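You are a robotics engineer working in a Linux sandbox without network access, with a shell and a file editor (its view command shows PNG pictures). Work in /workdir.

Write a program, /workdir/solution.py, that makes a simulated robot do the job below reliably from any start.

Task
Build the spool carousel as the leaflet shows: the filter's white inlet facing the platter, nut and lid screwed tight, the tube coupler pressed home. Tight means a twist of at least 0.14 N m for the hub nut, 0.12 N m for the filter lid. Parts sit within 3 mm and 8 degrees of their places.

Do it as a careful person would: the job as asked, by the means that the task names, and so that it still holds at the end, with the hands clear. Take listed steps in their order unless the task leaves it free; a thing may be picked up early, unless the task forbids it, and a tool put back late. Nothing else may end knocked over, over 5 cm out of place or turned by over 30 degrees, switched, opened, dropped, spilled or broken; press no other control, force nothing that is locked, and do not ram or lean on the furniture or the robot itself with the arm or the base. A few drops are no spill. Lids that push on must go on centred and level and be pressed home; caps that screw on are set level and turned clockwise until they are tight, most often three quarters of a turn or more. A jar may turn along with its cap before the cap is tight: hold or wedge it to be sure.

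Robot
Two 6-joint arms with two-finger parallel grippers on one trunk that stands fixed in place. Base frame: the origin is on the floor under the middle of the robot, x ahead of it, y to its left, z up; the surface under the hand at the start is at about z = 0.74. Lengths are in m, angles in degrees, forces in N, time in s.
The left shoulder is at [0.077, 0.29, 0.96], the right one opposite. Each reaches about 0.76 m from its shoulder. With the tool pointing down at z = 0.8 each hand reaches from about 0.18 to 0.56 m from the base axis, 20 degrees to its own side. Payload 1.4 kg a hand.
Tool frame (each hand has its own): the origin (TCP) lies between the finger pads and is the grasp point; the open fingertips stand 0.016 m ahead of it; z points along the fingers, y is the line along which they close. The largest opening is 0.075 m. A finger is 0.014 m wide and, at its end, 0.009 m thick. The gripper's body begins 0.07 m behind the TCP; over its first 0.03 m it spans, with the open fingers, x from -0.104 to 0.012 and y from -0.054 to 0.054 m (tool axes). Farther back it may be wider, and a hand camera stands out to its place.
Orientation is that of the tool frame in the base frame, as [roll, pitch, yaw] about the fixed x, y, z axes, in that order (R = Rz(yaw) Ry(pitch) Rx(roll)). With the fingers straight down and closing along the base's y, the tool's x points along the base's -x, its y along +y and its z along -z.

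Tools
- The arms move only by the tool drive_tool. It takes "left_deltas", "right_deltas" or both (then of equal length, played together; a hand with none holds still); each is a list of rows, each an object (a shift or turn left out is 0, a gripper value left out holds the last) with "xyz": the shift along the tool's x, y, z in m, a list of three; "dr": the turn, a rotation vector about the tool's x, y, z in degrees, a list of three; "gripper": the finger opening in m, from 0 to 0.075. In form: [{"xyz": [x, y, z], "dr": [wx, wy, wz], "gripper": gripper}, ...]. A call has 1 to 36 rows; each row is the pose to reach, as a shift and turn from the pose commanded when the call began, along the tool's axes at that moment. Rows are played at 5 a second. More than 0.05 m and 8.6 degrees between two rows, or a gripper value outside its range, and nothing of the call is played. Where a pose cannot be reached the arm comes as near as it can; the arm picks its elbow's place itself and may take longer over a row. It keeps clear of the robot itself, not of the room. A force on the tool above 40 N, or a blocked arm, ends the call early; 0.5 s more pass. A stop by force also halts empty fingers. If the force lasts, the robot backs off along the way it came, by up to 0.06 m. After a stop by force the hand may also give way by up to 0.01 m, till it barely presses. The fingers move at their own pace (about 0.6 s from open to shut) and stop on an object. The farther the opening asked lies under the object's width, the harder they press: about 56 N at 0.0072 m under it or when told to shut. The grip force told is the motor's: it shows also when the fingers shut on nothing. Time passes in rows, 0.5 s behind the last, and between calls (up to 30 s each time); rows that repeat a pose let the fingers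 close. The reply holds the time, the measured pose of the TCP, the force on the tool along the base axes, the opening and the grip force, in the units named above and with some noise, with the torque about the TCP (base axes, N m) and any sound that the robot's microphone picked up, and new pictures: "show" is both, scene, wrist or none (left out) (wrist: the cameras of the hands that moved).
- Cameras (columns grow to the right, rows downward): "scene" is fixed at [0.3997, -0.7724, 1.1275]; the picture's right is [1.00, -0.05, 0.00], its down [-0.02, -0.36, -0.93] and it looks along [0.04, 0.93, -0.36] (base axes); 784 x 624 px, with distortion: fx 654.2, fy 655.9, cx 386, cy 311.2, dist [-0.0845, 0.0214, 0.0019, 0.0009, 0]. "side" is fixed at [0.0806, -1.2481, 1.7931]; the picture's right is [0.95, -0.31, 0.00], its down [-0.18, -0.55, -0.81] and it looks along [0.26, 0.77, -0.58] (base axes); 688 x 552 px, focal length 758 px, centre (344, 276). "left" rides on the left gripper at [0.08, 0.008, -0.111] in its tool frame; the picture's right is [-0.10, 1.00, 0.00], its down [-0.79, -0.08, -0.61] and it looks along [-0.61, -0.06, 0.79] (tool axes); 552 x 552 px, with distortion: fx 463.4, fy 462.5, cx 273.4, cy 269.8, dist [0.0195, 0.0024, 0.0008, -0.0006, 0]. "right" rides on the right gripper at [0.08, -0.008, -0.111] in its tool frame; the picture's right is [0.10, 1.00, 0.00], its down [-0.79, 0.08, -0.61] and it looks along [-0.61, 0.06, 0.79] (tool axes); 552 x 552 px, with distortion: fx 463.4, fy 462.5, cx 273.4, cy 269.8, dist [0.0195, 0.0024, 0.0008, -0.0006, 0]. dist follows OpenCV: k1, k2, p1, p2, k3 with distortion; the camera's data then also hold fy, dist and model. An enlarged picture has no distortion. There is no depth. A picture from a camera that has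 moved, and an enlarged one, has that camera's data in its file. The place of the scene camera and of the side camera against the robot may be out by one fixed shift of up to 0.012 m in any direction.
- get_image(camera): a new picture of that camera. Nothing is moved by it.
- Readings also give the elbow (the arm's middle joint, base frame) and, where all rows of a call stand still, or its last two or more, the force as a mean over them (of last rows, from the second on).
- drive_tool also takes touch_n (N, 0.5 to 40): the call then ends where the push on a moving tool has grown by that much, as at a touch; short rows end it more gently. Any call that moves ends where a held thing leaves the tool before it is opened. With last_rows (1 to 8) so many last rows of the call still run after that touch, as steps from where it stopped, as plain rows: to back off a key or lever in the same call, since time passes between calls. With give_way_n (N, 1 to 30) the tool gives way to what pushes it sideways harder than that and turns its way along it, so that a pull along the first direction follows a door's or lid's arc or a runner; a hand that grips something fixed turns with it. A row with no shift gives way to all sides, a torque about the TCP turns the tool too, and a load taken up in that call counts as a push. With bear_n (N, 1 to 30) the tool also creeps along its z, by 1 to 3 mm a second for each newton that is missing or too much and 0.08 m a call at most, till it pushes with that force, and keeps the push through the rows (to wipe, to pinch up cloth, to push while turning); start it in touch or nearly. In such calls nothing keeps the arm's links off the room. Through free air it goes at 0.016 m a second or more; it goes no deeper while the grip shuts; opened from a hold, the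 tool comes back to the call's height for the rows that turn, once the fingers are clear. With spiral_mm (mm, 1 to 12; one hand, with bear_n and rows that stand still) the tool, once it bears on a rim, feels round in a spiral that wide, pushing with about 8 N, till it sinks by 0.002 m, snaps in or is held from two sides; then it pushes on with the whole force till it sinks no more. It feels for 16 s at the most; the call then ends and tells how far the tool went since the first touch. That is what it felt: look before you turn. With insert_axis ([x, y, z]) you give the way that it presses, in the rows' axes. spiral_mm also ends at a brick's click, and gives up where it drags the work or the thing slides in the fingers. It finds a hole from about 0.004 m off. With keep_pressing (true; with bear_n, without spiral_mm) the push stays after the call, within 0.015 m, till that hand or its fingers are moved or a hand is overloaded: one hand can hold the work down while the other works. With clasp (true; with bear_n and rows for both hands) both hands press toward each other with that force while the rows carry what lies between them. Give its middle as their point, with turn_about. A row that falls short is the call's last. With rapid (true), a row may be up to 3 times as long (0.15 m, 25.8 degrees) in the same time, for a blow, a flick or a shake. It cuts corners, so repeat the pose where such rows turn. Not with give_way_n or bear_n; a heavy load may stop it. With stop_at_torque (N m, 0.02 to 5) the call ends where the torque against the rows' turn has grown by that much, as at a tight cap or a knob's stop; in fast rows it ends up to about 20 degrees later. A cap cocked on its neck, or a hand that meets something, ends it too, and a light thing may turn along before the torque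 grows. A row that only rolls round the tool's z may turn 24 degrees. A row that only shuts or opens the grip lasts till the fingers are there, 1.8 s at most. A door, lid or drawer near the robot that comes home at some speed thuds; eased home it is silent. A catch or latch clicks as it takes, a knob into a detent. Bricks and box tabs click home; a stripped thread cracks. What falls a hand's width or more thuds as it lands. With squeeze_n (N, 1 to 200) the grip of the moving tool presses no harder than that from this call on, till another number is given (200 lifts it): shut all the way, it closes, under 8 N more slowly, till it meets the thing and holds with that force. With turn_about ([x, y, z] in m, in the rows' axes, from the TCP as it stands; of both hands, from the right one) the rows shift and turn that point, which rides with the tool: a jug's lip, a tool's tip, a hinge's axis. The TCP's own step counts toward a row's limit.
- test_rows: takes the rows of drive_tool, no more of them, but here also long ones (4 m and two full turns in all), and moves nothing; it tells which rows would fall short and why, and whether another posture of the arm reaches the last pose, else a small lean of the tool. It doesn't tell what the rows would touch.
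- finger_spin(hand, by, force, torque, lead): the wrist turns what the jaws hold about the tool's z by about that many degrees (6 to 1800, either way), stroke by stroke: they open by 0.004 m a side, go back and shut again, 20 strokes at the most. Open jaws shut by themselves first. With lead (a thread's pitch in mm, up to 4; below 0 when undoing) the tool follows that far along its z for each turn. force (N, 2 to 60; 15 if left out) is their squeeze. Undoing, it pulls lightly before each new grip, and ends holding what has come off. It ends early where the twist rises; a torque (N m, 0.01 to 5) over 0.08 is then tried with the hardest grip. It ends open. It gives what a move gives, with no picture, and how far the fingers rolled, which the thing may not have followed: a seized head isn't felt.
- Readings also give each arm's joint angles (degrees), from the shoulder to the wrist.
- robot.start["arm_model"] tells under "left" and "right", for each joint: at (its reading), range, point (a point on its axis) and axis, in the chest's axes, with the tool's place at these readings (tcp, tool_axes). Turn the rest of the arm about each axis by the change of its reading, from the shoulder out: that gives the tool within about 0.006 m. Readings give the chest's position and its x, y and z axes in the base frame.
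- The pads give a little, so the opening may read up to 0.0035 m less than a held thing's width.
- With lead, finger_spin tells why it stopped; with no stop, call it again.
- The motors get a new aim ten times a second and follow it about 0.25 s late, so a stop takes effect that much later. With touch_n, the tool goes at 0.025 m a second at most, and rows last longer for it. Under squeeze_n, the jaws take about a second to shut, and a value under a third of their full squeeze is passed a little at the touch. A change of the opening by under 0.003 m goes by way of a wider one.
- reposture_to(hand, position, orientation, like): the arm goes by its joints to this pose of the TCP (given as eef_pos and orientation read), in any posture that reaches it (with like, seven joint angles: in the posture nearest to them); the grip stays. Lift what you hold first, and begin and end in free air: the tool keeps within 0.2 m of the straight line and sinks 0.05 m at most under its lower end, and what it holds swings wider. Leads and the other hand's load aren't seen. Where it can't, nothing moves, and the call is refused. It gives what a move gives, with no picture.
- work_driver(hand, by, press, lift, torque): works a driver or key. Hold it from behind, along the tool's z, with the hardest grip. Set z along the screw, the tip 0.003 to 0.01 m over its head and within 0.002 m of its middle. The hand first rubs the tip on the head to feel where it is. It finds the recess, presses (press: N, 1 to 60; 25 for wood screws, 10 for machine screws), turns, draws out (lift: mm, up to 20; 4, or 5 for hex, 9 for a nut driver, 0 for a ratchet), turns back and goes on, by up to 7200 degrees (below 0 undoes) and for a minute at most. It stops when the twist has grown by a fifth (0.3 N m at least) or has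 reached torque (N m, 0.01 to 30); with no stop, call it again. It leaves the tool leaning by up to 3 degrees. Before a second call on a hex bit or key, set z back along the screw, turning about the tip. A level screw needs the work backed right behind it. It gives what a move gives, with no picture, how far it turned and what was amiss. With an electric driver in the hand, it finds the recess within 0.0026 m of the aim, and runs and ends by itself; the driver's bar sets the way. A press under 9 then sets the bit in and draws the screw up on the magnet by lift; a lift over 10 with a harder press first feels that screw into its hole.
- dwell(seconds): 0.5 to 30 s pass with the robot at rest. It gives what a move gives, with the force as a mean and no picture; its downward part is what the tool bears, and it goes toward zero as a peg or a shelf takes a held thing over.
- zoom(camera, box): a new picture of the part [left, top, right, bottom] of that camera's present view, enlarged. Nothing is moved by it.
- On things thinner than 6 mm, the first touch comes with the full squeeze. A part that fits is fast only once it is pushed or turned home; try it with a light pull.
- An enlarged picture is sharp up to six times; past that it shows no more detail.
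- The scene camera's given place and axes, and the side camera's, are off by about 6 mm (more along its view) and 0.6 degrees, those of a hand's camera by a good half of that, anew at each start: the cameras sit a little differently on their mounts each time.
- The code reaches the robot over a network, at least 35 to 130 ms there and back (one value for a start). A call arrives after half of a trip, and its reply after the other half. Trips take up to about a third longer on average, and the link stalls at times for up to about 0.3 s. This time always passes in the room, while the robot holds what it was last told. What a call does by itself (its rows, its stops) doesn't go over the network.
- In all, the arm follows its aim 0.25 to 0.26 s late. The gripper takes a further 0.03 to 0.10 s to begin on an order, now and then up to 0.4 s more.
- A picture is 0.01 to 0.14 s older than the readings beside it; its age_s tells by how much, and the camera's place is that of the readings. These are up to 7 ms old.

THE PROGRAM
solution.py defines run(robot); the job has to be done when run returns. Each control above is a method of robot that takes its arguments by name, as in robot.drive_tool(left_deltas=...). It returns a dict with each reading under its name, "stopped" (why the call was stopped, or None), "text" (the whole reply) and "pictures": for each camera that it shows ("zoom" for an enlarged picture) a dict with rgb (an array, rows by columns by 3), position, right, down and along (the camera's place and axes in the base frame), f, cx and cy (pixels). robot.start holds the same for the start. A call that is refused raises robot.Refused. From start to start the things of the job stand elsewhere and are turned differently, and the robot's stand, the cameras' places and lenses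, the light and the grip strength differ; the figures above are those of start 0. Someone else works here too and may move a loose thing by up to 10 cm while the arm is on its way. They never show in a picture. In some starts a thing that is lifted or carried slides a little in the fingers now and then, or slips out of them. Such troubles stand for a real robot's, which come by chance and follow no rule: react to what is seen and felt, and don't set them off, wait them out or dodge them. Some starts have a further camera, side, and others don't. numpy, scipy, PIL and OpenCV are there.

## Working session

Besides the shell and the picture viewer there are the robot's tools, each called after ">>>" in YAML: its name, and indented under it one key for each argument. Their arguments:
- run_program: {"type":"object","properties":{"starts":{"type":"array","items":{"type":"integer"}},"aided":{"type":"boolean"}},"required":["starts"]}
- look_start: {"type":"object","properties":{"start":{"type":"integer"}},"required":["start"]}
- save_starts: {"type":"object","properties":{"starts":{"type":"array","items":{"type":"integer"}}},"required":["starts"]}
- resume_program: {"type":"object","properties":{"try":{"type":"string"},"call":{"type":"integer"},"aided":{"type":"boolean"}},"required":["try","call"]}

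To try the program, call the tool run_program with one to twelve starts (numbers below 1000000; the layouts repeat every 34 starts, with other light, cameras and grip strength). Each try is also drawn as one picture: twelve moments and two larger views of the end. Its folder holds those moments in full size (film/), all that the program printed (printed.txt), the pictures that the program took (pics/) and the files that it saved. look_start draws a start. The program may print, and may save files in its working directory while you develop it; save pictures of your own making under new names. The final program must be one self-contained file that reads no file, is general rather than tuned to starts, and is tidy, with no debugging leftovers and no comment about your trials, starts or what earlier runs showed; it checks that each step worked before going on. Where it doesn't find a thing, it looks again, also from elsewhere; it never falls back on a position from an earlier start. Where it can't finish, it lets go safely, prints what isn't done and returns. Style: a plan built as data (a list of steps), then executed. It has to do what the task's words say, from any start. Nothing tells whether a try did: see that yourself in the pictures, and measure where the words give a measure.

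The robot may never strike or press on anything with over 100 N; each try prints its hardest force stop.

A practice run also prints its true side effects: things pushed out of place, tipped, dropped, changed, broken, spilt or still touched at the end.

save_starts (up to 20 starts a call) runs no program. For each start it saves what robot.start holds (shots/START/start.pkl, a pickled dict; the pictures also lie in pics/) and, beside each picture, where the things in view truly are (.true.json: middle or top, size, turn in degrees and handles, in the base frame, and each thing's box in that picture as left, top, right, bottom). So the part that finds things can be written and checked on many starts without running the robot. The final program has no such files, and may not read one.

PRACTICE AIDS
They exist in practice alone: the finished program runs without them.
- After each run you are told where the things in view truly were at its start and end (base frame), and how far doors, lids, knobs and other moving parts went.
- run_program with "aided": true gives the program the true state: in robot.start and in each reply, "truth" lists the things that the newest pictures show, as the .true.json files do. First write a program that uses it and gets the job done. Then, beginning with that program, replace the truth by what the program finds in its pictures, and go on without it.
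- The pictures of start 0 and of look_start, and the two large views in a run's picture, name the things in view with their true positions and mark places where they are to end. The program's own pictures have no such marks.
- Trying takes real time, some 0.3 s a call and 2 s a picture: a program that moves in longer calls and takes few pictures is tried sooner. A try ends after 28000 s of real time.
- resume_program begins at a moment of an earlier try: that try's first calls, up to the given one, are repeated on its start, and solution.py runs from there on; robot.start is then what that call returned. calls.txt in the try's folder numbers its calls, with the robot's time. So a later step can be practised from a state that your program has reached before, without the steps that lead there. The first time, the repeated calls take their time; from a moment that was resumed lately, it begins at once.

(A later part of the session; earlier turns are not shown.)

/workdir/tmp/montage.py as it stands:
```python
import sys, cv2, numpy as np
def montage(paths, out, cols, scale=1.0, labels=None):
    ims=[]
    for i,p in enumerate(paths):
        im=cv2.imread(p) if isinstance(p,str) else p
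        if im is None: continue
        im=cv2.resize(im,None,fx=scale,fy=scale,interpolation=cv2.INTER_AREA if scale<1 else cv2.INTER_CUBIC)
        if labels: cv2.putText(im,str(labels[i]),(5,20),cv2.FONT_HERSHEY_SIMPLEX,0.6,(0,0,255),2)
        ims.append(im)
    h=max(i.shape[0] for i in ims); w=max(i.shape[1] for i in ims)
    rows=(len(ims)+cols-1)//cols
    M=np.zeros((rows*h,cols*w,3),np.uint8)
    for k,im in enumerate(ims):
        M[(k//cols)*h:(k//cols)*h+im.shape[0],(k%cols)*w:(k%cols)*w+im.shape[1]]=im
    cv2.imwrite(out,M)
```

```bash
cd /workdir && cat src/k_handling.py src/l_screwing.py
```

```text
# ---------------------------------------------------------------------------------------------
# Taking parts up and setting them down
# ---------------------------------------------------------------------------------------------

SQUEEZE = 25


class Misfit(Trouble):
    """The load cannot go to its seat the way it is held."""


@dataclass(eq=False)
class Load:
    """A part in a hand. In the tool's frame, `held` is its pose as last seen and `expected` as known otherwise."""
    arm: Arm
    part: Thing
    held: np.ndarray
    expected: np.ndarray
    width: float

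    @property
    def spheres(self):
        dots = apply(self.held, self.part.shape.dots[::4])
        return np.c_[dots, np.full(len(dots), 2 * MM)]

    @property
    def gone(self):
        return self.arm.width < self.width - 0.005

    def update(self):
        self.part.pose = self.arm.pose @ self.held

    def feel(self):
        """Checks that the part is still in the fingers."""
        self.update()
        if self.gone:
            raise Trouble(f'the {self.part.kind} slipped out of the fingers')

    def height(self, T):
        """How far the part is above where it would be with the tool at T."""
        return self.arm.error(T, self.held[:3, 3])[2]

    def push(self, path, force):
        """Moves along a path, at the height at which the part is now, while pushing it down."""
        push, height = -UP * force, self.height(path[0])
        torque = np.cross(path[-1][:3, :3] @ self.held[:3, 3], push)
        self.arm.follow([raised(T, height) for T in path], hold=1, free=False, wrench=np.r_[push, torque])


class Handler(Bench):
    """Takes parts up, carries them and sets them down."""

    def __init__(self, robot, plan):
        super().__init__(robot, plan)
        self.load, self.tried = None, []

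    def choose(self, part, seat, arms, near=None):
        """The (cost, arm, grasp) that best takes a part to a seat; `near` is a tool pose to keep to."""
        table, options = grasps(part, self.besides(part)), []
        poses = part.pose @ table
        for arm in arms:
            room = self.room(arm, part)
            costs = taking_effort(arm, part, table, room)
            rows = np.isfinite(costs).any(1)
            if part.kind == 'ball':
                costs += putting_effort(arm, part.kind, grasps(part, []), seat, room).min()
            else:
                costs[rows] += best_turned(putting_effort(arm, part.kind, table[rows], seat, room), seat.turns)
            for tried_arm, T in self.tried:
                if tried_arm is arm and np.linalg.norm(T[:3, 3] - part.middle) < 0.05:
                    costs += 3 * np.exp(-4 * unlike(poses, T) ** 2)
            change = 0 if near is None else 3 * np.minimum(unlike(poses, near), 0.5)
            best = np.unravel_index((costs + change).argmin(), costs.shape)
            options.append((costs[best], arm, table[best]))
        return min(options, key=lambda option: option[0])

    def over(self, arm, part, grasp, gap):
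        """The tool's pose for a grasp, raised till the fingertips are `gap` above the part and what it sits on."""
        T = part.pose @ grasp
        return above(arm, T, self.top_at(part.pose, 0.01) + gap - apply(T, [[0.006, 0, 0.016], [-0.006, 0, 0.016]])[:, 2].min())

    def top_at(self, T, radius):
        """The height of the highest thing that stands within some radius of a pose."""
        return max((t.top for t in self.things if apart(t.pose, T) < radius and t.kind not in ('leaflet', 'tray')), default=TABLE)

    def locate(self, arm, part, reach):
        fit = self.measure(arm, part, reach=reach)
        if fit is None:
            self.lose(part)
            raise Trouble(f'the {part.kind} was not where it had been seen')
        part.pose = fit.pose

    def seize(self, part, seat, arm, grasp):
        """Shuts the fingers on a part, in such a way that it can go to a seat."""
        kind = KINDS[part.kind]
        opening = min(kind.width * MM + ELBOW_ROOM, WIDE_OPEN)
        T, room = self.over(arm, part, grasp, 0.025), self.room(arm)
        lookouts = [above(arm, T, height) for height in np.arange(0, 0.1, 0.01)]
        self.go(arm, lookouts[(room.clearance(lookouts, hull(WIDE_OPEN)) > 0.012).argmax()], WIDE_OPEN)
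        self.track_around(arm.look(), part.middle)
        for reach in (0.01, 0.003):
            self.locate(arm, part, reach)
            cost, _, grasp = self.choose(part, seat, [arm], arm.goal)
            log('  grasp', f'{cost:.2f}', tool_text(part.pose @ grasp))  #DEV
            if cost == np.inf:
                raise Trouble(f'there is no room to take the {part.kind}')
            if arm.width > opening + 0.003:
                arm.grip(opening, squeeze_n=SQUEEZE)
            T = self.over(arm, part, grasp, 0.006)
            change = difference(T, arm.goal)
            if np.linalg.norm(change[3:]) > 12 * DEG:
                self.go(arm, T, show=False)
            elif np.linalg.norm(change[:3]) > 3 * MM or np.linalg.norm(change[3:]) > 3 * DEG:
                arm.glide(T, 0.015, hold=1)
        T = part.pose @ grasp
        self.tried.append((arm, T))
        arm.descend(T, 1.2 * MM, PAD)
        log('  down', arm.error(T, PAD) / MM, 'q3 %.0f' % (arm.q[2] / DEG))  #DEV
        before = arm.pose
        arm.grip(0, squeeze_n=SQUEEZE)
        log('  shut', f'{arm.width / MM:.1f}', arm.reading('gripper_force'), arm.error(T, PAD) / MM)  #DEV
        if not -4 < arm.width / MM - kind.width < 1.5:
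            arm.grip(opening)
            raise Trouble(f'the fingers did not get hold of the {part.kind}')
        held = inv(nudged(before, difference(arm.pose, before) / 2)) @ part.pose
        held = pose(swing(held[:3, 2], held[:3, 2] * [1, 0, 1]) @ held[:3, :3], held[:3, 3] * [1, 0, 1])
        self.load = Load(arm, part, held, held, arm.width)

    def lift(self):
        arm = self.load.arm
        arm.follow([above(arm, arm.goal, 0.035 * t) for t in eased(3)], hold=1, free=False)
        self.load.feel()

    def sight_load(self, view):
        """Measures how the load sits in the fingers; it may have slid or tipped in them."""
        load = self.load
        load.update()
        part, shape, across = load.part, load.part.shape, unit(view.tool[:3, 1] * [1, 1, 0])
        axes = np.kron(np.eye(2), np.c_[np.cross(across, UP), across, UP])
        firm, loose = (axes @ np.diag(np.square(np.r_[np.array(shifts) * MM, np.array(turns) * DEG])) @ axes.T
                       for shifts, turns in (((0.8, 0.4, 0.6), (0.6, 1.5, 3)), ((2.5, 0.4, 4), (1, 6, 4))))
        others, expected = in_the_way(view, shape, part.pose, self.besides(part)), view.tool @ load.expected
        fit = fit_edges([view], shape, slide(view, shape, part.pose, 0.003, others)[0], firm, 1.2 * MM, others, expected)
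        moved = np.linalg.norm(fit.pose[:3, 3] - expected[:3, 3]) > 2.5 * MM
        log('  held', f'{fit.share:.2f} {fit.seen:.0f}', step_text(fit.pose, expected, axes))  #DEV
        if moved or fit.share < 0.62:
            pad = apply(view.tool, PAD)
            guesses = [raised(nudged(pose(p=pad), np.r_[0, 0, 0, across * tilt * DEG]) @ shifted(expected, -pad), -sink * MM)
                       for sink in (-4, 0, 4, 8, 12) for tilt in (-10, 0, 10)]
            tried = sorted((slide(view, shape, T, 0.005, others) for T in guesses), key=lambda pair: -pair[1])
            slid = max((fit_edges([view], shape, T, loose, 1.5 * MM, others, expected) for T, _ in tried[:4]), key=lambda fit: fit.share)
            log('  slid', f'{slid.share:.2f} {slid.seen:.0f}', step_text(slid.pose, expected, axes))  #DEV
            if slid.share > max(0.45, fit.share + (-0.02 if moved else 0.08)):
                fit, load.expected = slid, inv(view.tool) @ slid.pose
        show(view, f'held {part.kind} {fit.share:.2f}', [(shape, fit.pose, others)])  #DEV
        if fit.share < 0.3:
            raise Misfit(f'the {part.kind} does not sit in the fingers as it should')
        load.held, part.pose = inv(view.tool) @ fit.pose, fit.pose

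    def carry(self, seat):
        """Carries the load over a seat. Gives the turn about the seat's axis with which it is to go in."""
        load = self.load
        arm, part, turns = load.arm, load.part, np.array([spin(yaw * DEG) for yaw in YAWS])
        room = self.room(arm, part)
        if part.kind == 'ball':
            table, middle = grasps(Thing('ball', seat.pose), []), part.shape.middle
            R = table[:, 0][putting_effort(arm, 'ball', table, seat, room).min(1).argmin()][:3, :3].T
            load.held = load.expected = pose(R, apply(load.held, middle) - R @ middle)
        costs = putting_effort(arm, part.kind, turns @ inv(load.held), replace(seat, drop=seat.drop + 1.5 * MM), room)
        costs[YAWS % seat.turns > 0] = np.inf
        if costs.min() == np.inf:
            raise Misfit(f'there is no room to put the {part.kind} down')
        turn = turns[costs.argmin()]
        nearby = [t.top for t in self.built if apart(t.pose, seat.pose) < 0.06]
        height = max([seat.entry + HOVER] + [top + 0.008 - seat.pose[2, 3] for top in nearby])
        T = above(arm, seat.pose @ turn @ inv(load.held), height)
        log('  put', f'{costs.min():.2f}', tool_text(T))  #DEV
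        self.go(arm, T, load=load)
        load.feel()
        return turn

    def release(self):
        """Lets go of the load, opening as far as there is room, and lifts the hand clear of it."""
        load, self.load = self.load, None
        arm, part = load.arm, load.part
        load.update()
        room, openings = self.room(arm, part), np.minimum((KINDS[part.kind].width + np.array([20, 14, 8])) * MM, WIDE_OPEN)
        gaps = np.array([room.clearance(arm.pose, hull(opening))[0] for opening in openings])
        arm.grip(openings[(gaps > min(4 * MM, gaps[-1] - 0.5 * MM)).argmax()])
        self.withdraw(arm, self.top_at(part.pose, 0.01))

    def withdraw(self, arm, height):
        """Lifts a hand straight up till its fingertips are above some height."""
        T = arm.pose
        rise = max(height + 0.012 - apply(T, [0, 0, 0.016])[2], 0.005)
        arm.follow([above(arm, T, rise * t) for t in eased(rise / 0.012)], hold=2, show=True)

    def free_seats(self, part):
        """Some free places on the table, among the other parts, where a part may be set down."""
        points = level_grid(0.02, bounds=((0.24, 0.58), (-0.36, 0.42))).reshape(-1, 3)
        points = points[(points[:, :2] @ self.area.equations[:, :2].T + self.area.equations[:, 2]).max(1) < 0.02]
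        boxes = [box for t in self.besides(part) if t.kind != 'leaflet' for box in footprints(t.shape, t.pose)]
        gaps = Room(boxes + self.clutter, self.all('leaflet')[0].pose, self.wall).distance(points) - part.shape.radius
        merit = np.minimum(gaps, 0.03 + 1.4 * part.shape.middle[2]) - 0.1 * np.linalg.norm(points[:, :2] - [0.38, 0], axis=1)
        seats = []
        for i in np.argsort(-merit):
            if gaps[i] > 0.012 and len(seats) < 6 and all(np.linalg.norm(points[i] - s.pose[:3, 3]) > 0.07 for s in seats):
                seats.append(Seat(pose(p=points[i])))
        return seats

    def set_down(self, seat):
        """Sets the load down on the table."""
        load = self.load
        arm, part = load.arm, load.part
        turn = self.carry(seat)
        with suppress(Misfit):
            self.sight_load(arm.zoom(part.middle, part.shape.size + 0.01))
        T = seat.pose @ turn @ inv(load.held)
        arm.glide(raised(T, 0.005), 0.01, hold=1)
        arm.glide(raised(T, -0.002), 0.003, hold=1, free=False)
        self.release()
        part.pose = pose(p=[*part.pose[:2, 3], TABLE]) @ spin(heading(part.pose))

    def put_aside(self):
        """Sets the load down on any free place that the hand gets to."""
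        for seat in self.free_seats(self.load.part):
            with suppress(Misfit):
                return self.set_down(seat)
        raise Trouble(f'there is no free place for the {self.load.part.kind}')

    def detours(self, part, seat, limit):
        """Ways to make a part easier to fit, by first setting it, or a tall neighbour, on a free place."""
        tall = [t for t in self.besides(part, *self.built) if t.kind == 'post' and min(apart(t.pose, T) for T in (part.pose, seat.pose)) < 0.16]
        options = []
        for mover in [part] + tall:
            was, places = mover.pose, self.free_seats(mover)
            if mover is part and seat.turns == 360:
                places = [Seat(place.pose @ spin(turn * DEG), 360) for place in places for turn in range(0, 360, 45)]
            for place in places:
                cost, arm, grasp = self.choose(mover, place, self.arms)
                if cost < limit:
                    mover.pose = place.pose
                    cost = 0.4 * cost + self.choose(part, seat, self.arms)[0] + {'washer': 10, 'post': 3}.get(mover.kind, 2)
                    mover.pose = was
                    options.append((cost, arm, grasp, mover, place))
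        return options

    def fetch(self, kind, seat):
        """Picks up a part for a seat; where that is awkward or out of reach, after a detour."""
        for _ in range(4):
            if not self.loose(kind):
                self.recover(kind, self.base.middle)
            if not self.loose(kind):
                raise Trouble(f'the {kind} is not to be seen')
            best = min(((*self.choose(part, seat, self.arms), part, seat) for part in self.loose(kind)), key=lambda option: option[0])
            if best[0] > AWKWARD:
                best = min([best] + self.detours(best[3], seat, best[0]), key=lambda option: option[0])
            cost, arm, grasp, part, place = best
            log(part.kind, arm.name, f'{cost:.2f}', tool_text(part.pose @ grasp), f'VIA {place.pose[:2, 3]}' * (place is not seat))  #DEV
            if cost == np.inf:
                raise Trouble(f'the {kind} is out of reach')
            self.seize(part, place, arm, grasp)
            self.lift()
            if place is seat:
                return
            self.set_down(place)
        raise Trouble(f'the {kind} could not be brought within reach')


# ---------------------------------------------------------------------------------------------
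# Screwing
# ---------------------------------------------------------------------------------------------

@dataclass(frozen=True)
class Thread:
    """length and pitch are in mm, twist is what counts as tight in N m, and play is how far,
    in degrees, the part that bears the thread can turn either way from its middle."""
    length: float
    pitch: float
    twist: float
    play: float = 0.0

    @property
    def angle(self):
        return 360 * self.length / self.pitch


class Winder:
    """Turns a load on its thread, in strokes between which the fingers open and go back. Angles are in degrees."""

    WRIST_FRICTION = 0.07
    GAP = 15 * MM

    def __init__(self, load, thread, T, room):
        self.load, self.thread, self.seat, self.angle = load, thread, T @ load.held, 0.0
        self.start = load.height(T) + 0.7 * MM + self.sunk
        angles = np.arange(-240, 241, 5)
        costs = effort(load.arm, np.array([self.tool(a) for a in angles]), room, load.width + self.GAP, thread.length * MM, 0)
        barred = angles[costs > min(costs[angles == 0][0] + 3, 12)]
        self.ends = min(barred[barred > 0], default=245) - 5, max(barred[barred < 0], default=-245) + 5
        log('  range', self.ends, load.arm.q / DEG)  #DEV

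    @property
    def sunk(self):
        return min(max(self.load.part.wound, 0) / self.thread.angle, 1) * self.thread.length * MM

    def tool(self, angle, height=0.0):
        return raised(self.seat, height) @ spin(angle * DEG) @ inv(self.load.held)

    def turn(self, by, force):
        """Turns clockwise (back, if `by` is negative) as far as the stroke goes. Gives the torque against that."""
        end = np.clip(self.angle - by, *sorted(self.ends))
        self.load.push([self.tool(a) for a in np.linspace(self.angle, end, int(abs(by) / 8.1) + 2)[1:]], force)
        self.load.feel()
        self.load.part.wound += self.angle - end
        self.angle = end
        log(f'  turn {self.load.part.wound:.0f} at {end:.0f}', self.load.arm.error(self.tool(end), self.load.held[:3, 3]) / MM, self.load.arm.reading('wrist_force'), self.load.arm.reading('torque'), sound(self.load.arm))  #DEV
        return self.load.arm.reading('torque')[2]

    def stroke(self, by, force):
        """Turns like `turn`, with a new grip first if the stroke is at its end."""
        begin, end = self.ends[::int(np.sign(by))]
        if abs(self.angle - end) < 3:
            self.regrip(begin)
        return self.turn(by, force)

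    def regrip(self, towards):
        """Takes a new grip, a whole number of lobes further round."""
        load, height = self.load, self.start - self.sunk
        arm, lobe = load.arm, load.part.shape.period / DEG
        back = np.trunc((towards - self.angle) / lobe) * lobe
        if back == 0:
            raise Trouble(f'there is no room to turn the {load.part.kind}')
        arm.grip(load.width + self.GAP)
        arm.follow([self.tool(self.angle + back * t, height + 4 * MM * t) for t in eased(abs(back) / 8)], hold=1)
        self.angle += back
        arm.descend(self.tool(self.angle, height), 2 * MM, PAD)
        log('  back', arm.error(self.tool(self.angle, height), PAD) / MM)  #DEV
        arm.grip(0, squeeze_n=SQUEEZE)
        log('  shut', f'{arm.width / MM:.1f}')  #DEV
        if abs(arm.width - load.width) > 3 * MM:
            raise Trouble(f'the fingers did not get hold of the {load.part.kind} again')

    def tighten(self):
        """Turns till the twist is well over what counts as tight, or stays over it. Tells whether it came to that."""
        part, thread, torques = self.load.part, self.thread, [self.WRIST_FRICTION] * 8
        while part.wound < thread.angle + 720:
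            twists = (np.array(torques[-8:]) - np.percentile(torques, 30)) / thread.twist
            if twists[-1] > 3 or twists[-2:].min() > 2 or twists.min() > 1.3:
                return True
            by, force = (3, 9) if twists[-1] > 0.65 else (40, 4) if part.wound < 0.85 * thread.angle else (8, 4)
            torques.append(self.stroke(by, force))
        return False

    def relax(self):
        """Eases off. Where there is play, turns back till no twist is left, and then to the middle of it."""
        for _ in range(8 if self.thread.play else 0):
            if self.turn(-3, 3) < 0.02:
                break
        self.turn(-self.thread.play, 0)

    def undo(self):
        part = self.load.part
        part.wound = min(part.wound, self.thread.angle)
        while part.wound > -60:
            self.stroke(-40, 0)
```

```bash
cd /workdir && cat src/m_fitting.py src/n_plan.py dev/build.py dev/sum.sh dev/t6.py
```

```text
# ---------------------------------------------------------------------------------------------
# Fitting parts
# ---------------------------------------------------------------------------------------------

GIVE = 0.25 * MM
ATTEMPTS = 8


@dataclass(frozen=True, eq=False)
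class Step:
    """One part of the leaflet: it goes to `seat` in the frame of the part `onto`.

    entry and drop: how far above the seat, in mm, it begins to engage and the fingers let go of it;
    turns: it may be turned by multiples of so many degrees; press (N at the most) or thread: what makes it fast.
    """
    kind: str
    onto: str
    seat: np.ndarray
    entry: float
    drop: float = 0.0
    turns: int = 10
    press: float = 0.0
    thread: Thread = None


class Fitter(Handler):
    """Puts parts in their places on the base."""

    def __init__(self, robot, plan):
        super().__init__(robot, plan)
        self.mishaps = Trouble, robot.Refused, ValueError

    def seat(self, step):
        """The seat of a step's part, as things stand now."""
        return Seat(self.onto(step).pose @ step.seat, step.turns, step.entry * MM, step.drop * MM, 90 * bool(step.thread))

    def onto(self, step):
        return next(t for t in self.built if t.kind == step.onto)

    # Lining up

    def sight_base(self, view, *enlarged):
        """Brings the base's pose up to date from pictures taken in one place; if it has been moved, it is looked for."""
        base = self.base
        others = in_the_way(view, base.shape, base.pose, self.besides(base))
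        level = pose(p=[*base.pose[:2, 3], TABLE]) @ spin(heading(base.pose))
        spread = [3 * MM, 3 * MM, 0.8 * MM, 0.2 * DEG, 0.2 * DEG, 2 * DEG]
        fit = fit_edges([view], base.shape, level, spread, 2 * MM, others)
        if fit.share < 0.7:
            fits = [fit_edges([view], base.shape, slide(view, base.shape, level, 0.012, others)[0], spread, 3 * MM, others), fit]
            fit = max(fits, key=lambda fit: fit.share)
        show(view, f'base {fit.share:.2f}', [(base.shape, fit.pose, others)])  #DEV
        log('  base', f'{fit.share:.2f} {fit.seen:.0f}', step_text(fit.pose, base.pose), f'z {(fit.pose[2, 3] - TABLE) / MM:.1f}')  #DEV
        if fit.share < 0.45:
            self.seek_base(self.working)
            raise Trouble('the base was not where it had been')
        if enlarged:
            wide = fit  #DEV
            fit = fit_edges([view, *enlarged], base.shape, fit.pose, spread, 0.6 * MM, others, level)
            log('  close', f'{fit.share:.2f} {fit.seen:.0f}', step_text(fit.pose, wide.pose))  #DEV
        self.shift(base, fit.pose)

    def seek_base(self, arm):
        """Looks for the base, first from where the hand is and then from higher up."""
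        base, load = self.base, self.load
        on_top = [(part.shape, inv(base.pose) @ part.pose) for part in self.built[1:]]
        for view in self.looks(arm, base.middle, 6, (0.3, 0.38), load):
            carried = [(load.part.shape, arm.pose @ load.held)] if load else []
            fit = find_base(view, lambda B: carried + [(shape, B @ local) for shape, local in on_top])
            if fit:
                log('  base found', f'{fit.share:.2f}', step_text(fit.pose, base.pose))  #DEV
                self.shift(base, pose(p=[*fit.pose[:2, 3], TABLE]) @ spin(heading(fit.pose)))
                return

    def line_up(self, step, turn):
        """Measures the load and its seat afresh. Gives the tool's pose that puts it in the seat."""
        load, onto = self.load, self.onto(step)
        arm, part = load.arm, load.part
        load.feel()
        wide, entry = arm.look(), raised(self.seat(step).pose, step.entry * MM)[:3, 3]
        view = arm.zoom((part.middle + entry) / 2, part.shape.size + np.linalg.norm(part.middle - entry) / 2 + 0.006)
        self.sight_load(view)
        self.sight_base(wide, view)
        if onto is not self.base:
            spread = [1 * MM, 1 * MM, 0.2 * MM, 0.3 * DEG, 0.3 * DEG, 5 * DEG]
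            fit = self.measure(arm, onto, spread=spread, reach=0.002, view=None if onto.shape.size > 0.05 else view)
            if fit:
                self.shift(onto, fit.pose)
        seat = self.seat(step).pose @ turn
        if step.turns == 10:
            seat = seat @ spin(heading(inv(seat) @ part.pose))
        return seat @ inv(load.held)

    # Putting in

    def insert(self, step):
        """Puts the load in its seat. A miss tells how high it sits in the fingers, which pictures tell less well."""
        load, entry = self.load, step.entry * MM
        arm = load.arm
        turn = self.carry(self.seat(step))
        for _ in range(5):
            T = self.line_up(step, turn)
            arm.descend(raised(T, entry + 5 * MM), 1.2 * MM, load.held[:3, 3])
            log('  settled', arm.error(T, load.held[:3, 3]) / MM)  #DEV
            T = self.line_up(step, turn)
            log('  before', arm.error(T, load.held[:3, 3]) / MM, 'q3 %.0f' % (arm.q[2] / DEG))  #DEV
            load.part.wound = 0
            self.lower(step, T)
            if self.fasten(step, T):
                return
            log('  MISS')  #DEV
            side_look(arm, load.part.middle)  #DEV
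            excess, sight = entry - 0.5 * MM - load.height(T), arm.camera[:3, 3] - load.held[:3, 3]
            if abs(excess) < 5 * MM:
                load.expected = load.held = shifted(load.held, 0.7 * excess * sight / (arm.pose[2, :3] @ sight))
            self.back_out(step, T)
        raise Misfit(f'the {step.kind} does not go in')

    def back_out(self, step, T):
        arm = self.load.arm
        arm.goal = arm.pose
        arm.glide(above(arm, arm.pose, step.entry * MM + 0.014 - self.load.height(T)), 0.008, hold=2, free=False, show=True)

    def sink(self, T, height, pace):
        """Lowers the load to some height above its seat. Tells whether it got there."""
        load = self.load
        load.arm.glide(raised(T, height), pace, hold=2, free=False)
        log(f'  sunk to {height / MM:.0f}:', load.arm.error(T, load.held[:3, 3]) / MM, load.arm.reading('wrist_force'), sound(load.arm))  #DEV
        return load.height(T) < height + 2.5 * MM

    def lower(self, step, T):
        """Lowers the load slowly through the mouth of its seat and, if it goes in, the rest of the way."""
        first = step.entry - 8 if step.thread else max(step.entry - 6, step.drop)
        if self.sink(T, first * MM, 0.003) and first > step.drop and not step.thread:
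            self.sink(T, step.drop * MM, 0.008)

    def fasten(self, step, T):
        """Brings a load that is in the mouth of its seat home. Tells whether it got there."""
        load = self.load
        if step.thread:
            return self.screw(step.thread, T)
        if step.press and load.height(T) < max(step.entry - 3, 8) * MM:
            self.press(T, step.press)
            return load.part.fast or load.height(T) < 2 * MM
        if step.drop + 2.5 < load.height(T) / MM < step.entry - 4:
            self.press(T, 7)
            self.sink(T, step.drop * MM, 0.004)
        return load.height(T) < (step.drop + (4.5 if step.kind == 'ball' else 2.5)) * MM

    def press(self, T, force):
        """Presses the load down harder and harder, up to some force or till just after it snaps in, and eases off."""
        load = self.load
        for push in range(3, int(force) + 1, 4):
            snapped = load.part.fast
            if load.height(T) < -5 * MM - push * GIVE:
                raise Misfit(f'nothing bears the {load.part.kind}')
            load.push([T], push)
            log('  press', push, load.arm.error(T, load.held[:3, 3]) / MM, load.arm.reading('wrist_force'), sound(load.arm))  #DEV
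            load.part.fast = snapped or 'snap' in str(load.arm.reply.get('heard'))
            if snapped:
                break
        load.push([T], 0)
        log('  eased', load.arm.error(T, load.held[:3, 3]) / MM)  #DEV

    def screw(self, thread, T):
        """Screws the load tight. If it jams early or never gets tight, it is screwed off again."""
        load = self.load
        for force in (6, 3):
            load.push([T], force)
            log('  bear', force, load.arm.error(T, load.held[:3, 3]) / MM)  #DEV
        if load.height(T) > (thread.length + 3.5) * MM:
            return False
        try:
            winder = Winder(load, thread, T, self.room(load.arm, load.part))
            if winder.tighten() and load.part.wound > 0.6 * thread.angle:
                load.part.fast = True
                winder.relax()
            else:
                winder.undo()
        except self.mishaps:
            self.release()
            raise
        return load.part.fast

    # Checking

    def examine(self, step, part):
        """Looks for a part in its seat, if need be from several sides. Takes its pose and tells whether it is there."""
        arm, rises = self.working, [0] if part.kind == 'ball' else [0, 3, 7, 12]
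        spread = [0.6 * MM, 0.6 * MM, (max(rises) + 0.1) * MM, 2 * DEG, 2 * DEG, 10 * DEG]
        part.pose = self.seated(step, part.pose)
        for view in self.looks(arm, part.middle, 3, (0.18, 0.22)):
            self.built.append(part)
            try:
                self.sight_base(view)
            finally:
                self.built.remove(part)
            view = arm.zoom(part.middle + UP * 0.004, part.shape.size + 0.014)
            fit = self.measure(arm, part, [raised(part.pose, rise * MM) for rise in rises], spread, 0.002, view)
            if fit:
                part.pose = raised(self.seated(step, fit.pose), fit.pose[2, 3] - part.pose[2, 3])
                return True
        return False

    def seated(self, step, T):
        """The pose of a step's part in its seat, turned as it is at T."""
        seat = self.seat(step).pose
        return seat @ spin(heading(inv(seat) @ T))

    def stands_proud(self, step, part):
        return not part.fast and part.pose[2, 3] - self.seat(step).pose[2, 3] > (3.5 + step.drop / 2) * MM

    def inspect(self, step, part):
        """Checks that a part that has been let go sits in its place, and counts it as built."""
        found = self.examine(step, part)
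        side_look(self.working, part.middle)  #DEV
        if not found and not part.fast:
            self.lose(part)
            raise Trouble(f'the {part.kind} did not stay in its place')
        if self.stands_proud(step, part):
            raise Trouble(f'the {part.kind} stands too high')
        part.pose = self.seated(step, part.pose)
        self.built.append(part)

    # Carrying out a step

    def attempt(self, step):
        """Goes on with a step from wherever its part is: on the table, in the hand or already in its seat."""
        seat = self.seat(step)
        part = next((t for t in self.loose(step.kind) if t.upright and apart(t.pose, seat.pose) < 4 * MM), None)
        if self.load is None and part is None:
            self.fetch(step.kind, seat)
        if self.load and not self.load.part.fast:
            self.insert(step)
        elif self.load is None and not part.fast and (step.press or step.thread or self.stands_proud(step, part)):
            self.seize(part, seat, *self.choose(part, seat, self.arms)[1:])
            T = self.seated(step, part.pose) @ inv(self.load.held)
            if not self.fasten(step, T):
                self.back_out(step, T)
                self.insert(step)
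        if self.load:
            part = self.load.part
            self.load.feel()
            self.release()
        self.inspect(step, part)

    def regain(self, step, mishap):
        """Sets things right after a mishap, so that a step can be attempted again."""
        arm, load = self.working, self.load
        if arm is None:
            return
        arm.take(arm.robot.dwell(seconds=1.0))
        if load is None:
            self.withdraw(arm, self.top_at(arm.pose, 0.04))
        elif load.gone:
            self.release()
            in_seat = load.part.kind == step.kind and apart(load.part.pose, self.seat(step).pose) < 0.03
            if not (in_seat and self.examine(step, load.part)):
                self.lose(load.part)
        elif not load.part.fast and (isinstance(mishap, Misfit) or load.part.kind != step.kind):
            self.put_aside()

    def perform(self, step):
        self.tried, mishap = [], None
        log('STEP', step.kind, 't', max(arm.reply['t'] for arm in self.arms))  #DEV
        for _ in range(ATTEMPTS):
            try:
                if mishap:
                    self.regain(step, mishap)
                return self.attempt(step)
            except self.mishaps as error:
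                mishap = error
                log('TROUBLE', error if isinstance(error, Trouble) else traceback.format_exc())  #DEV
        raise Trouble(str(mishap))

    def finish(self):
        """Sets down whatever is still held, and takes the hand away."""
        with suppress(*self.mishaps):
            if self.load and not self.load.gone and not self.load.part.fast:
                self.put_aside()
        with suppress(*self.mishaps):
            if self.load:
                self.release()
        with suppress(*self.mishaps):
            if self.working:
                self.park(self.working)


# ---------------------------------------------------------------------------------------------
# The plan
# ---------------------------------------------------------------------------------------------

PLAN = [
    Step('cage', 'base', at(z=6), entry=61),
    *[Step('ball', 'cage', at(turn=pocket) @ at(42), entry=4, drop=4) for pocket in range(0, 360, 60)],
    Step('platter', 'base', at(z=25), entry=42),
    Step('adapter', 'platter', at(z=4), entry=22),
    Step('bearing', 'base', at(z=44), entry=23, drop=5),
    Step('washer', 'base', at(z=51), entry=16, drop=6.5),
    Step('nut', 'base', at(z=53), entry=14, thread=Thread(length=8, pitch=1.25, twist=0.14)),
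    Step('post', 'base', at(120, 0, 6), entry=20, turns=90, press=11),
    Step('housing', 'base', at(120, 0, 72), entry=14, turns=360, press=11),
    Step('felt', 'housing', at(z=18), entry=20, drop=12),
    Step('lid', 'housing', at(z=32), entry=6, thread=Thread(length=3, pitch=1.5, twist=0.12, play=6)),
    Step('coupler', 'lid', at(z=6.7), entry=6, press=27),
]


def run(robot):
    fitter, left = Fitter(robot, PLAN), list(PLAN)
    try:
        fitter.prepare()
        while left:
            fitter.perform(left[0])
            left.pop(0)
    except fitter.mishaps as mishap:
        print(f'Stopped: {mishap}.')
    finally:
        fitter.finish()
    print('Not fitted: ' + ', '.join(step.kind for step in left) + '.' if left else 'The carousel is built.')
"""build.py [tail.py] : development build with a tail;  build.py final : the clean single file"""
import glob,sys,re
src=''.join(open(f).read() for f in sorted(glob.glob('/workdir/src/[a-y]_*.py')))
if sys.argv[1]=='final':
    out=''.join(l for l in src.splitlines(True) if '#DEV' not in l)
else:
    out=src+"\nimport sys,pickle,time\nsys.path.insert(0,'/workdir/dev')\nfrom harness import *\nnp.set_printoptions(precision=2,suppress=True,linewidth=190)\n"+open('/workdir/dev/tail.py').read()+open('/workdir/dev/'+sys.argv[1]).read()
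open('/workdir/solution.py','w').write(out)
#!/bin/bash
# sum.sh RUN : troubles, misses and detours of each try
for d in runs/$1_start*; do echo "== $d $(tail -1 $d/log.txt | cut -c1-40)"; awk '/STEP/{s=$3} /TROUBLE|MISS|VIA|CRASH|base found|Error| slid /{if($0!~/ slid /||0)print "  "s": "substr($0,1,130)}' $d/log.txt | head -${2:-14}; done
SIDE=True
_run=run
def run(robot):
    r=_R[0]=Rec(robot);r.scene=robot.start['pictures']['scene'];t0=time.time()
    try: _run(r)
    except Exception: log('CRASH',traceback.format_exc());print('CRASH',traceback.format_exc()[-300:])
    log('END real %.0f'%(time.time()-t0))
```

```bash
cd /workdir && cat dev/an18.py dev/lib.py dev/tail.py && ls runs/023_start0 && cat dev/harness.py
```

```text
"""replays a run and records every follow() call, and the bench at each step"""
from lib import *
import lib,inspect,copy
lib.log=lambda *a:None
for name in sys.argv[1:]:
    R=Replay(name);D=[];f0=Arm.follow
    def spy(a,path,hold=0,grip=None,show=False,free=True,wrench=None,**o):
        who=[f.function for f in inspect.stack(0)[1:5]];q0,s0,v0=a.q.copy(),a.slack.copy(),a.friction.values.copy();P0=a.pose
        f0(a,path,hold,grip,show,free,wrench,**o)
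        D.append(dict(n=R.n,arm=a.name,who=who,rows=len(path),q0=q0,s0=s0,q=a.q.copy(),want=a.motors(path[-1]),cmd=a.command,T=path[-1],P0=P0,P=a.pose,v=v0,play=a.play.copy(),g=a.chain.gravity(a.q),grip=grip,load=b.load.part.kind if b.load else None,way=W[0]))
    W=[None];l0=Friction.lead
    def lead(s,way,load): W[0]=way.copy();return l0(s,way,load)
    Arm.follow=spy;Friction.lead=lead
    b=Fitter(R,PLAN);S=[]
    try:
        b.prepare()
        for step in PLAN:
            S.append(dict(n=R.n,things=[(t.kind,t.pose.copy(),t in b.built) for t in b.things],clutter=b.clutter,wall=b.wall,area=b.area.points,arms=[(a.errors.copy(),a.mount.copy(),a.white.copy()) for a in b.arms]))
            b.perform(step)
    except (End,Trouble) as e: print(name,'ended',R.n,e)
    Arm.follow=f0;Friction.lead=l0
    pickle.dump((D,S),open(f'/workdir/runs/{name}/follow.pkl','wb'));print(name,len(D),R.n,flush=True)
"""loads the src files into one namespace (development only)"""
import glob,os,sys,pickle,time
sys.path.insert(0,'/workdir/tmp')
from montage import montage
for _f in sorted(glob.glob(os.environ.get('SRC','/workdir/src')+'/[a-y]_*.py')):
    exec(compile(open(_f).read(),_f,'exec'),globals())
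np.set_printoptions(precision=2,suppress=True,linewidth=190)
def overlay(view,items,sc=1.0,box=None,r=1):
    im=cv2.resize(view.rgb[:,:,::-1].copy(),None,fx=sc,fy=sc,interpolation=cv2.INTER_CUBIC)
    for k,it in enumerate(items):
        shape,T=it[:2];P,D,w=outline(view,shape,T,it[2] if len(it)>2 else ())
        if len(P)==0: continue
        for p,x in zip(view.project(apply(T,P)),w):
            cv2.circle(im,tuple(int(round(v*8)) for v in (p+.5)*sc-.5),8*r,[(0,0,255),(255,0,255),(0,255,0)][k%3] if x>.9 else (255,128,0),-1,cv2.LINE_AA,3)
    if box is not None:
        c=(view.project(box[0])*sc).astype(int);h=int(box[1]/view.pixel_size(box[0])*sc)
        im=cv2.getRectSubPix(im,(2*h,2*h),tuple(map(float,c)));im=cv2.resize(im,(box[2],box[2]),interpolation=cv2.INTER_AREA)
    return im
from harness import *
def load_run(run):
    """calibrated arms and all wrist views of a run"""
    out=pickle.load(open(f'/workdir/runs/{run}/out.pkl','rb'));R=Replay(run)
    A={h:Arm(R,h,s) for h,s in(('left',1),('right',-1))}
    for h,a in A.items(): a.mount=out[h]['mount'];a.white=out[h]['white'];a.adjust(out[h]['errors'])
    V={}
    for i,(nm,kw,r) in enumerate(read(run)):
        if nm in('drive_tool','reposture_to') and isinstance(r,dict):
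            h=kw.get('hand') or ('left' if 'left_deltas' in kw else 'right');a=A[h];a.take(r)
            if h in r['pictures']: V[i]=a.look();V[i].who=h
    for h,a in A.items():
        balance_white(a,[v for v in V.values() if v.who==h][:8])
    for i,v in V.items(): V[i]=A[v.who].view(*v.source);V[i].who=v.who
    return out,A,V
import json,re
NAMES={'ball cage':'cage','spool platter':'platter','ball bearing':'bearing','brass washer':'washer','filter post':'post','hub adapter':'adapter','filter housing':'housing','hub nut':'nut','felt wiper':'felt','steel ball':'ball','carousel base':'base'}
def truth(run,base):
    """true start poses, carried into the frame in which the base is at `base`"""
    s=int(re.search(r'start(\d+)',run).group(1))%34
    th=json.load(open(f'/workdir/shots/{s}/pics/000_scene.true.json'))['things']
    P=[(NAMES.get(t['name'],t['name']),pose(rot(UP*t['yaw']*DEG),[*t['centre'][:2],t['foot_top_z'][0]]),t) for t in th]
    G=base@inv(P[0][1]@at(-34))
    return [(n,G@T,t) for n,T,t in P[1:]]
def mosaic(V,h=0,xr=(.8,.1),yr=(.62,-.62),px=.001):
    X,Y=np.meshgrid(np.arange(*xr,-px),np.arange(*yr,-px),indexing='ij');P=np.stack([X,Y,0*X+TABLE+h],-1)
    acc=np.zeros(P.shape);best=np.zeros(X.shape)
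    for v in V:
        uv=v.project(P);ok=cv2.resize(v.shows(P[::5,::5].reshape(-1,3)).reshape(P[::5,::5].shape[:2]).astype(np.uint8),X.shape[::-1],interpolation=cv2.INTER_NEAREST)>0
        w=ok/(.1+np.linalg.norm(P[...,:2]-v.eye[:2],axis=-1));m=w>best;best[m]=w[m];acc[m]=v.sample(v.balanced,uv)[m]
    return np.clip(acc[:,:,::-1]*1.1,0,255).astype(np.uint8)
def shots(run,match):
    """(entry, view) for the debug pictures of a run whose text matches"""
    f=open(f'/workdir/runs/{run}/fits.pkl','rb');E=[]
    while True:
        try:E.append(pickle.load(f))
        except EOFError:break
    E=[e for e in E if re.search(match,e['text'])];want={e['n'] for e in E}|{e['n']-1 for e in E};pics={};n=-1
    for nm,kw,r in read(run,False):
        if isinstance(r,dict):
            n+=1
            if n in want: pics[n]=r['pictures']
    for e in E:
        wide=e['text'].startswith('base')
        c=[p for k in(e['n'],e['n']-1) for nm,p in pics.get(k,{}).items() if (nm!='zoom')==wide]
        if not c: continue
        p=dict(c[0],rgb=cv2.imdecode(c[0]['rgb'],1))
        v=View(p,e['place'],[(Hand(e['opening']),e['tool']),(SHELF,np.eye(4))],e.get('white',(.85,.87,.78)));v.tool=e['tool'];v.source=(p,None,None,e['opening'])
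        k,T,ot=e['poses'][0];e.update(kind=k,T=T,others=[(SHAPES[a],b) for a,b in ot]);yield e,v
def log(*a): print(*a)
def show(*a): pass
def side_look(*a): pass
def step_text(T,T0,axes=None):
    d=difference(T,T0);d=d if axes is None else axes.T@d
    return '(%.1f %.1f %.1f | %.1f %.1f %.1f)'%(*d[:3]/MM,*d[3:]/DEG)
def tool_text(T): return 'at %.0f %.0f %.0f yaw %.0f pitch %.0f'%(*T[:3,3]/MM,bearing(T[:3,1])/DEG-90,-np.arctan2(T[2,0],-T[2,2])/DEG)
class _U(pickle.Unpickler):
    def persistent_load(s,k): return None if k=='robot' else globals()[k]
def state(run,step):
    """the bench as it was at a checkpoint"""
    t=[float(re.search(r' t ([\d.]+)',l).group(1)) for l in open(f'/workdir/runs/{run}/log.txt') if f'CHECKPOINT step {step} ' in l][0]
    F=sorted(glob.glob('/workdir/state/%.2f_*'%t),key=lambda f:abs(os.path.getmtime(f)-os.path.getmtime(f'/workdir/runs/{run}/log.txt')))
    if len(F)>1:
        keys={'%.2f_%.4f_%.4f'%(r['t'],r['left_eef_pos'][0],r['right_eef_pos'][0]) for nm,kw,r in read(run,False) if nm=='dwell'};F=[f for f in F if os.path.basename(f)[:-4] in keys]
    return _U(open(F[0],'rb')).load()[0]
import traceback
def sound(a): return ''
import os,glob,io,traceback
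_LOG=open('log.txt','w');_N=[0];_R=[None]
def log(*a):
    r=_R[0];print(f'[{r.n if r else 0}]',*a,file=_LOG,flush=True)
def step_text(T,T0,axes=None):
    d=difference(T,T0);d=d if axes is None else axes.T@d
    return '(%.1f %.1f %.1f | %.1f %.1f %.1f)'%(*d[:3]/MM,*d[3:]/DEG)
def tool_text(T): return 'at %.0f %.0f %.0f yaw %.0f pitch %.0f'%(*T[:3,3]/MM,bearing(T[:3,1])/DEG-90,-np.arctan2(T[2,0],-T[2,2])/DEG)
def show(view,text,items):
    os.makedirs('dbg',exist_ok=True);im=view.rgb[:,:,::-1].copy()
    for shape,T,others in items:
        P,D,w=outline(view,shape,T,others)
        for p,x in zip(view.project(apply(T,P)) if len(P) else [],w): cv2.circle(im,tuple(int(round(v*8)) for v in p),8,(0,0,255) if x>.9 else (255,128,0),-1,cv2.LINE_AA,3)
    cv2.putText(im,f'{_R[0].n} {text}',(5,22),0,.7,(255,0,255),2);_N[0]+=1
    cv2.imwrite(f'dbg/{_R[0].n:04d}_{_N[0]:03d}_{text.split()[0]}.jpg',im)
    pickle.dump(dict(text=text,n=_R[0].n,place=view.place,tool=view.tool,opening=view.source[3],white=np.median(view.rgb[::9,::9]/(view.balanced[::9,::9]+1e-3),(0,1)),poses=[(next((k for k,s in SHAPES.items() if s is sh),None),T,[(next((k for k,s in SHAPES.items() if s is o),None),To) for o,To in ot]) for sh,T,ot in items]),_FITS);_FITS.flush()
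_FITS=open('fits.pkl','wb')
SIDE=False;RETRY=True
def sound(arm): return ' '.join(f'{k}: {v}' for k,v in arm.reply.items() if not k.startswith(('left','right','chest')) and k not in('t','text','pictures') and v is not None)[:150]
def side_look(arm,point,r=.035):
    if not SIDE: return
    v=View(_R[0].scene);u,w=v.project(point).astype(int).tolist();h=max(int(r/v.pixel_size(point)),40)
    im=arm.robot.zoom(camera='scene',box=[u-h,w-h,u+h,w+h])['pictures']['zoom']['rgb']
    os.makedirs('dbg',exist_ok=True);cv2.imwrite(f'dbg/{_R[0].n:04d}_side.jpg',np.asarray(im)[:,:,::-1])
class _P(pickle.Pickler):
    def persistent_id(s,o):
        if o is _R[0]: return 'robot'
        if isinstance(o,type) and globals().get(o.__name__) is o and o.__module__==__name__: return o.__name__
class _U(pickle.Unpickler):
    def persistent_load(s,k): return _R[0] if k=='robot' else globals()[k]
def _key(r): return '%.2f_%.4f_%.4f'%(r['t'],r['left_eef_pos'][0],r['right_eef_pos'][0])
def checkpoint(bench,i):
    r=_R[0];reply=r.dwell(seconds=.5);os.makedirs('/workdir/state',exist_ok=True)
    for a in bench.arms: a.take(reply)
    _P(open(f'/workdir/state/{_key(reply)}.pkl','wb')).dump((bench,i,r.scene,r.n));log('CHECKPOINT step',i,'t',reply['t'],'real %.0f'%(time.time()-_T0))
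def begin(robot):
    global _T0;_T0=time.time()
    r=_R[0]=Rec(robot);f=f'/workdir/state/{_key(robot.start)}.pkl'
    if robot.start['t']>0:
        bench,i,r.scene,r.n=_U(open(f,'rb')).load();return bench,i
    r.scene=robot.start['pictures']['scene'];bench=Fitter(r,PLAN);bench.prepare();return bench,0
calls.txt
dbg
film
film.png
fits.pkl
follow.pkl
log.txt
pics
printed.txt
rec.pkl
solution.py
"""development-only wrapper: records every call so that a run can be replayed offline"""
import pickle,time,os,json,glob,cv2,numpy as np
class Rec:
    def __init__(s,robot):
        s._r=robot;s.start=robot.start;s.Refused=robot.Refused;s.n=0;s.f=open('rec.pkl','wb');s.real=0;s._dump(('start',{},robot.start))
    def _dump(s,e):
        r=e[2]
        if isinstance(r,dict):
            r=dict(r);r['pictures']={k:dict(p,rgb=cv2.imencode('.png',np.asarray(p['rgb']),[cv2.IMWRITE_PNG_COMPRESSION,1])[1]) for k,p in r.get('pictures',{}).items()}
        pickle.dump((e[0],e[1],r),s.f);s.f.flush()
    def __getattr__(s,name):
        if name.startswith('_'): raise AttributeError(name)
        def call(**kw):
            t=time.time()
            try: r=getattr(s._r,name)(**kw)
            except s.Refused as e: s._dump((name,kw,str(e)));raise
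            s.real+=time.time()-t;s.n+=1;s._dump((name,kw,r));return r
        return call
def read(run,pics=True):
    f=open(glob.glob(f'/workdir/runs/{run}/rec.pkl')[0] if '_' in run else glob.glob(f'/workdir/runs/{run}*/rec.pkl')[0],'rb')
    while True:
        try: e=pickle.load(f)
        except EOFError: return
        if isinstance(e[2],dict) and pics:
            for p in e[2]['pictures'].values(): p['rgb']=cv2.imdecode(p['rgb'],1)
        yield e
class End(BaseException): pass
class Replay:
    class Refused(Exception): pass
    def __init__(s,run,upto=10**9,skip=0):
        s.it=read(run);s.start=next(s.it)[2];s.n=0;s.upto=upto;s.real=0
        for _ in range(skip): e=next(s.it);s.n+=1
    def __getattr__(s,name):
        if name.startswith('_'): raise AttributeError(name)
        def call(**kw):
            e=next(s.it,None)
            while e is not None and e[1].get('camera')=='scene': s.n+=1;e=next(s.it,None)
            if e is None or s.n>=s.upto: raise End('end')
            if e[0]!=name: raise End(f'diverged at {s.n+1}: {name} vs {e[0]}')
            if isinstance(e[2],str): raise s.Refused(e[2])
            s.n+=1;return e[2]
        return call
```

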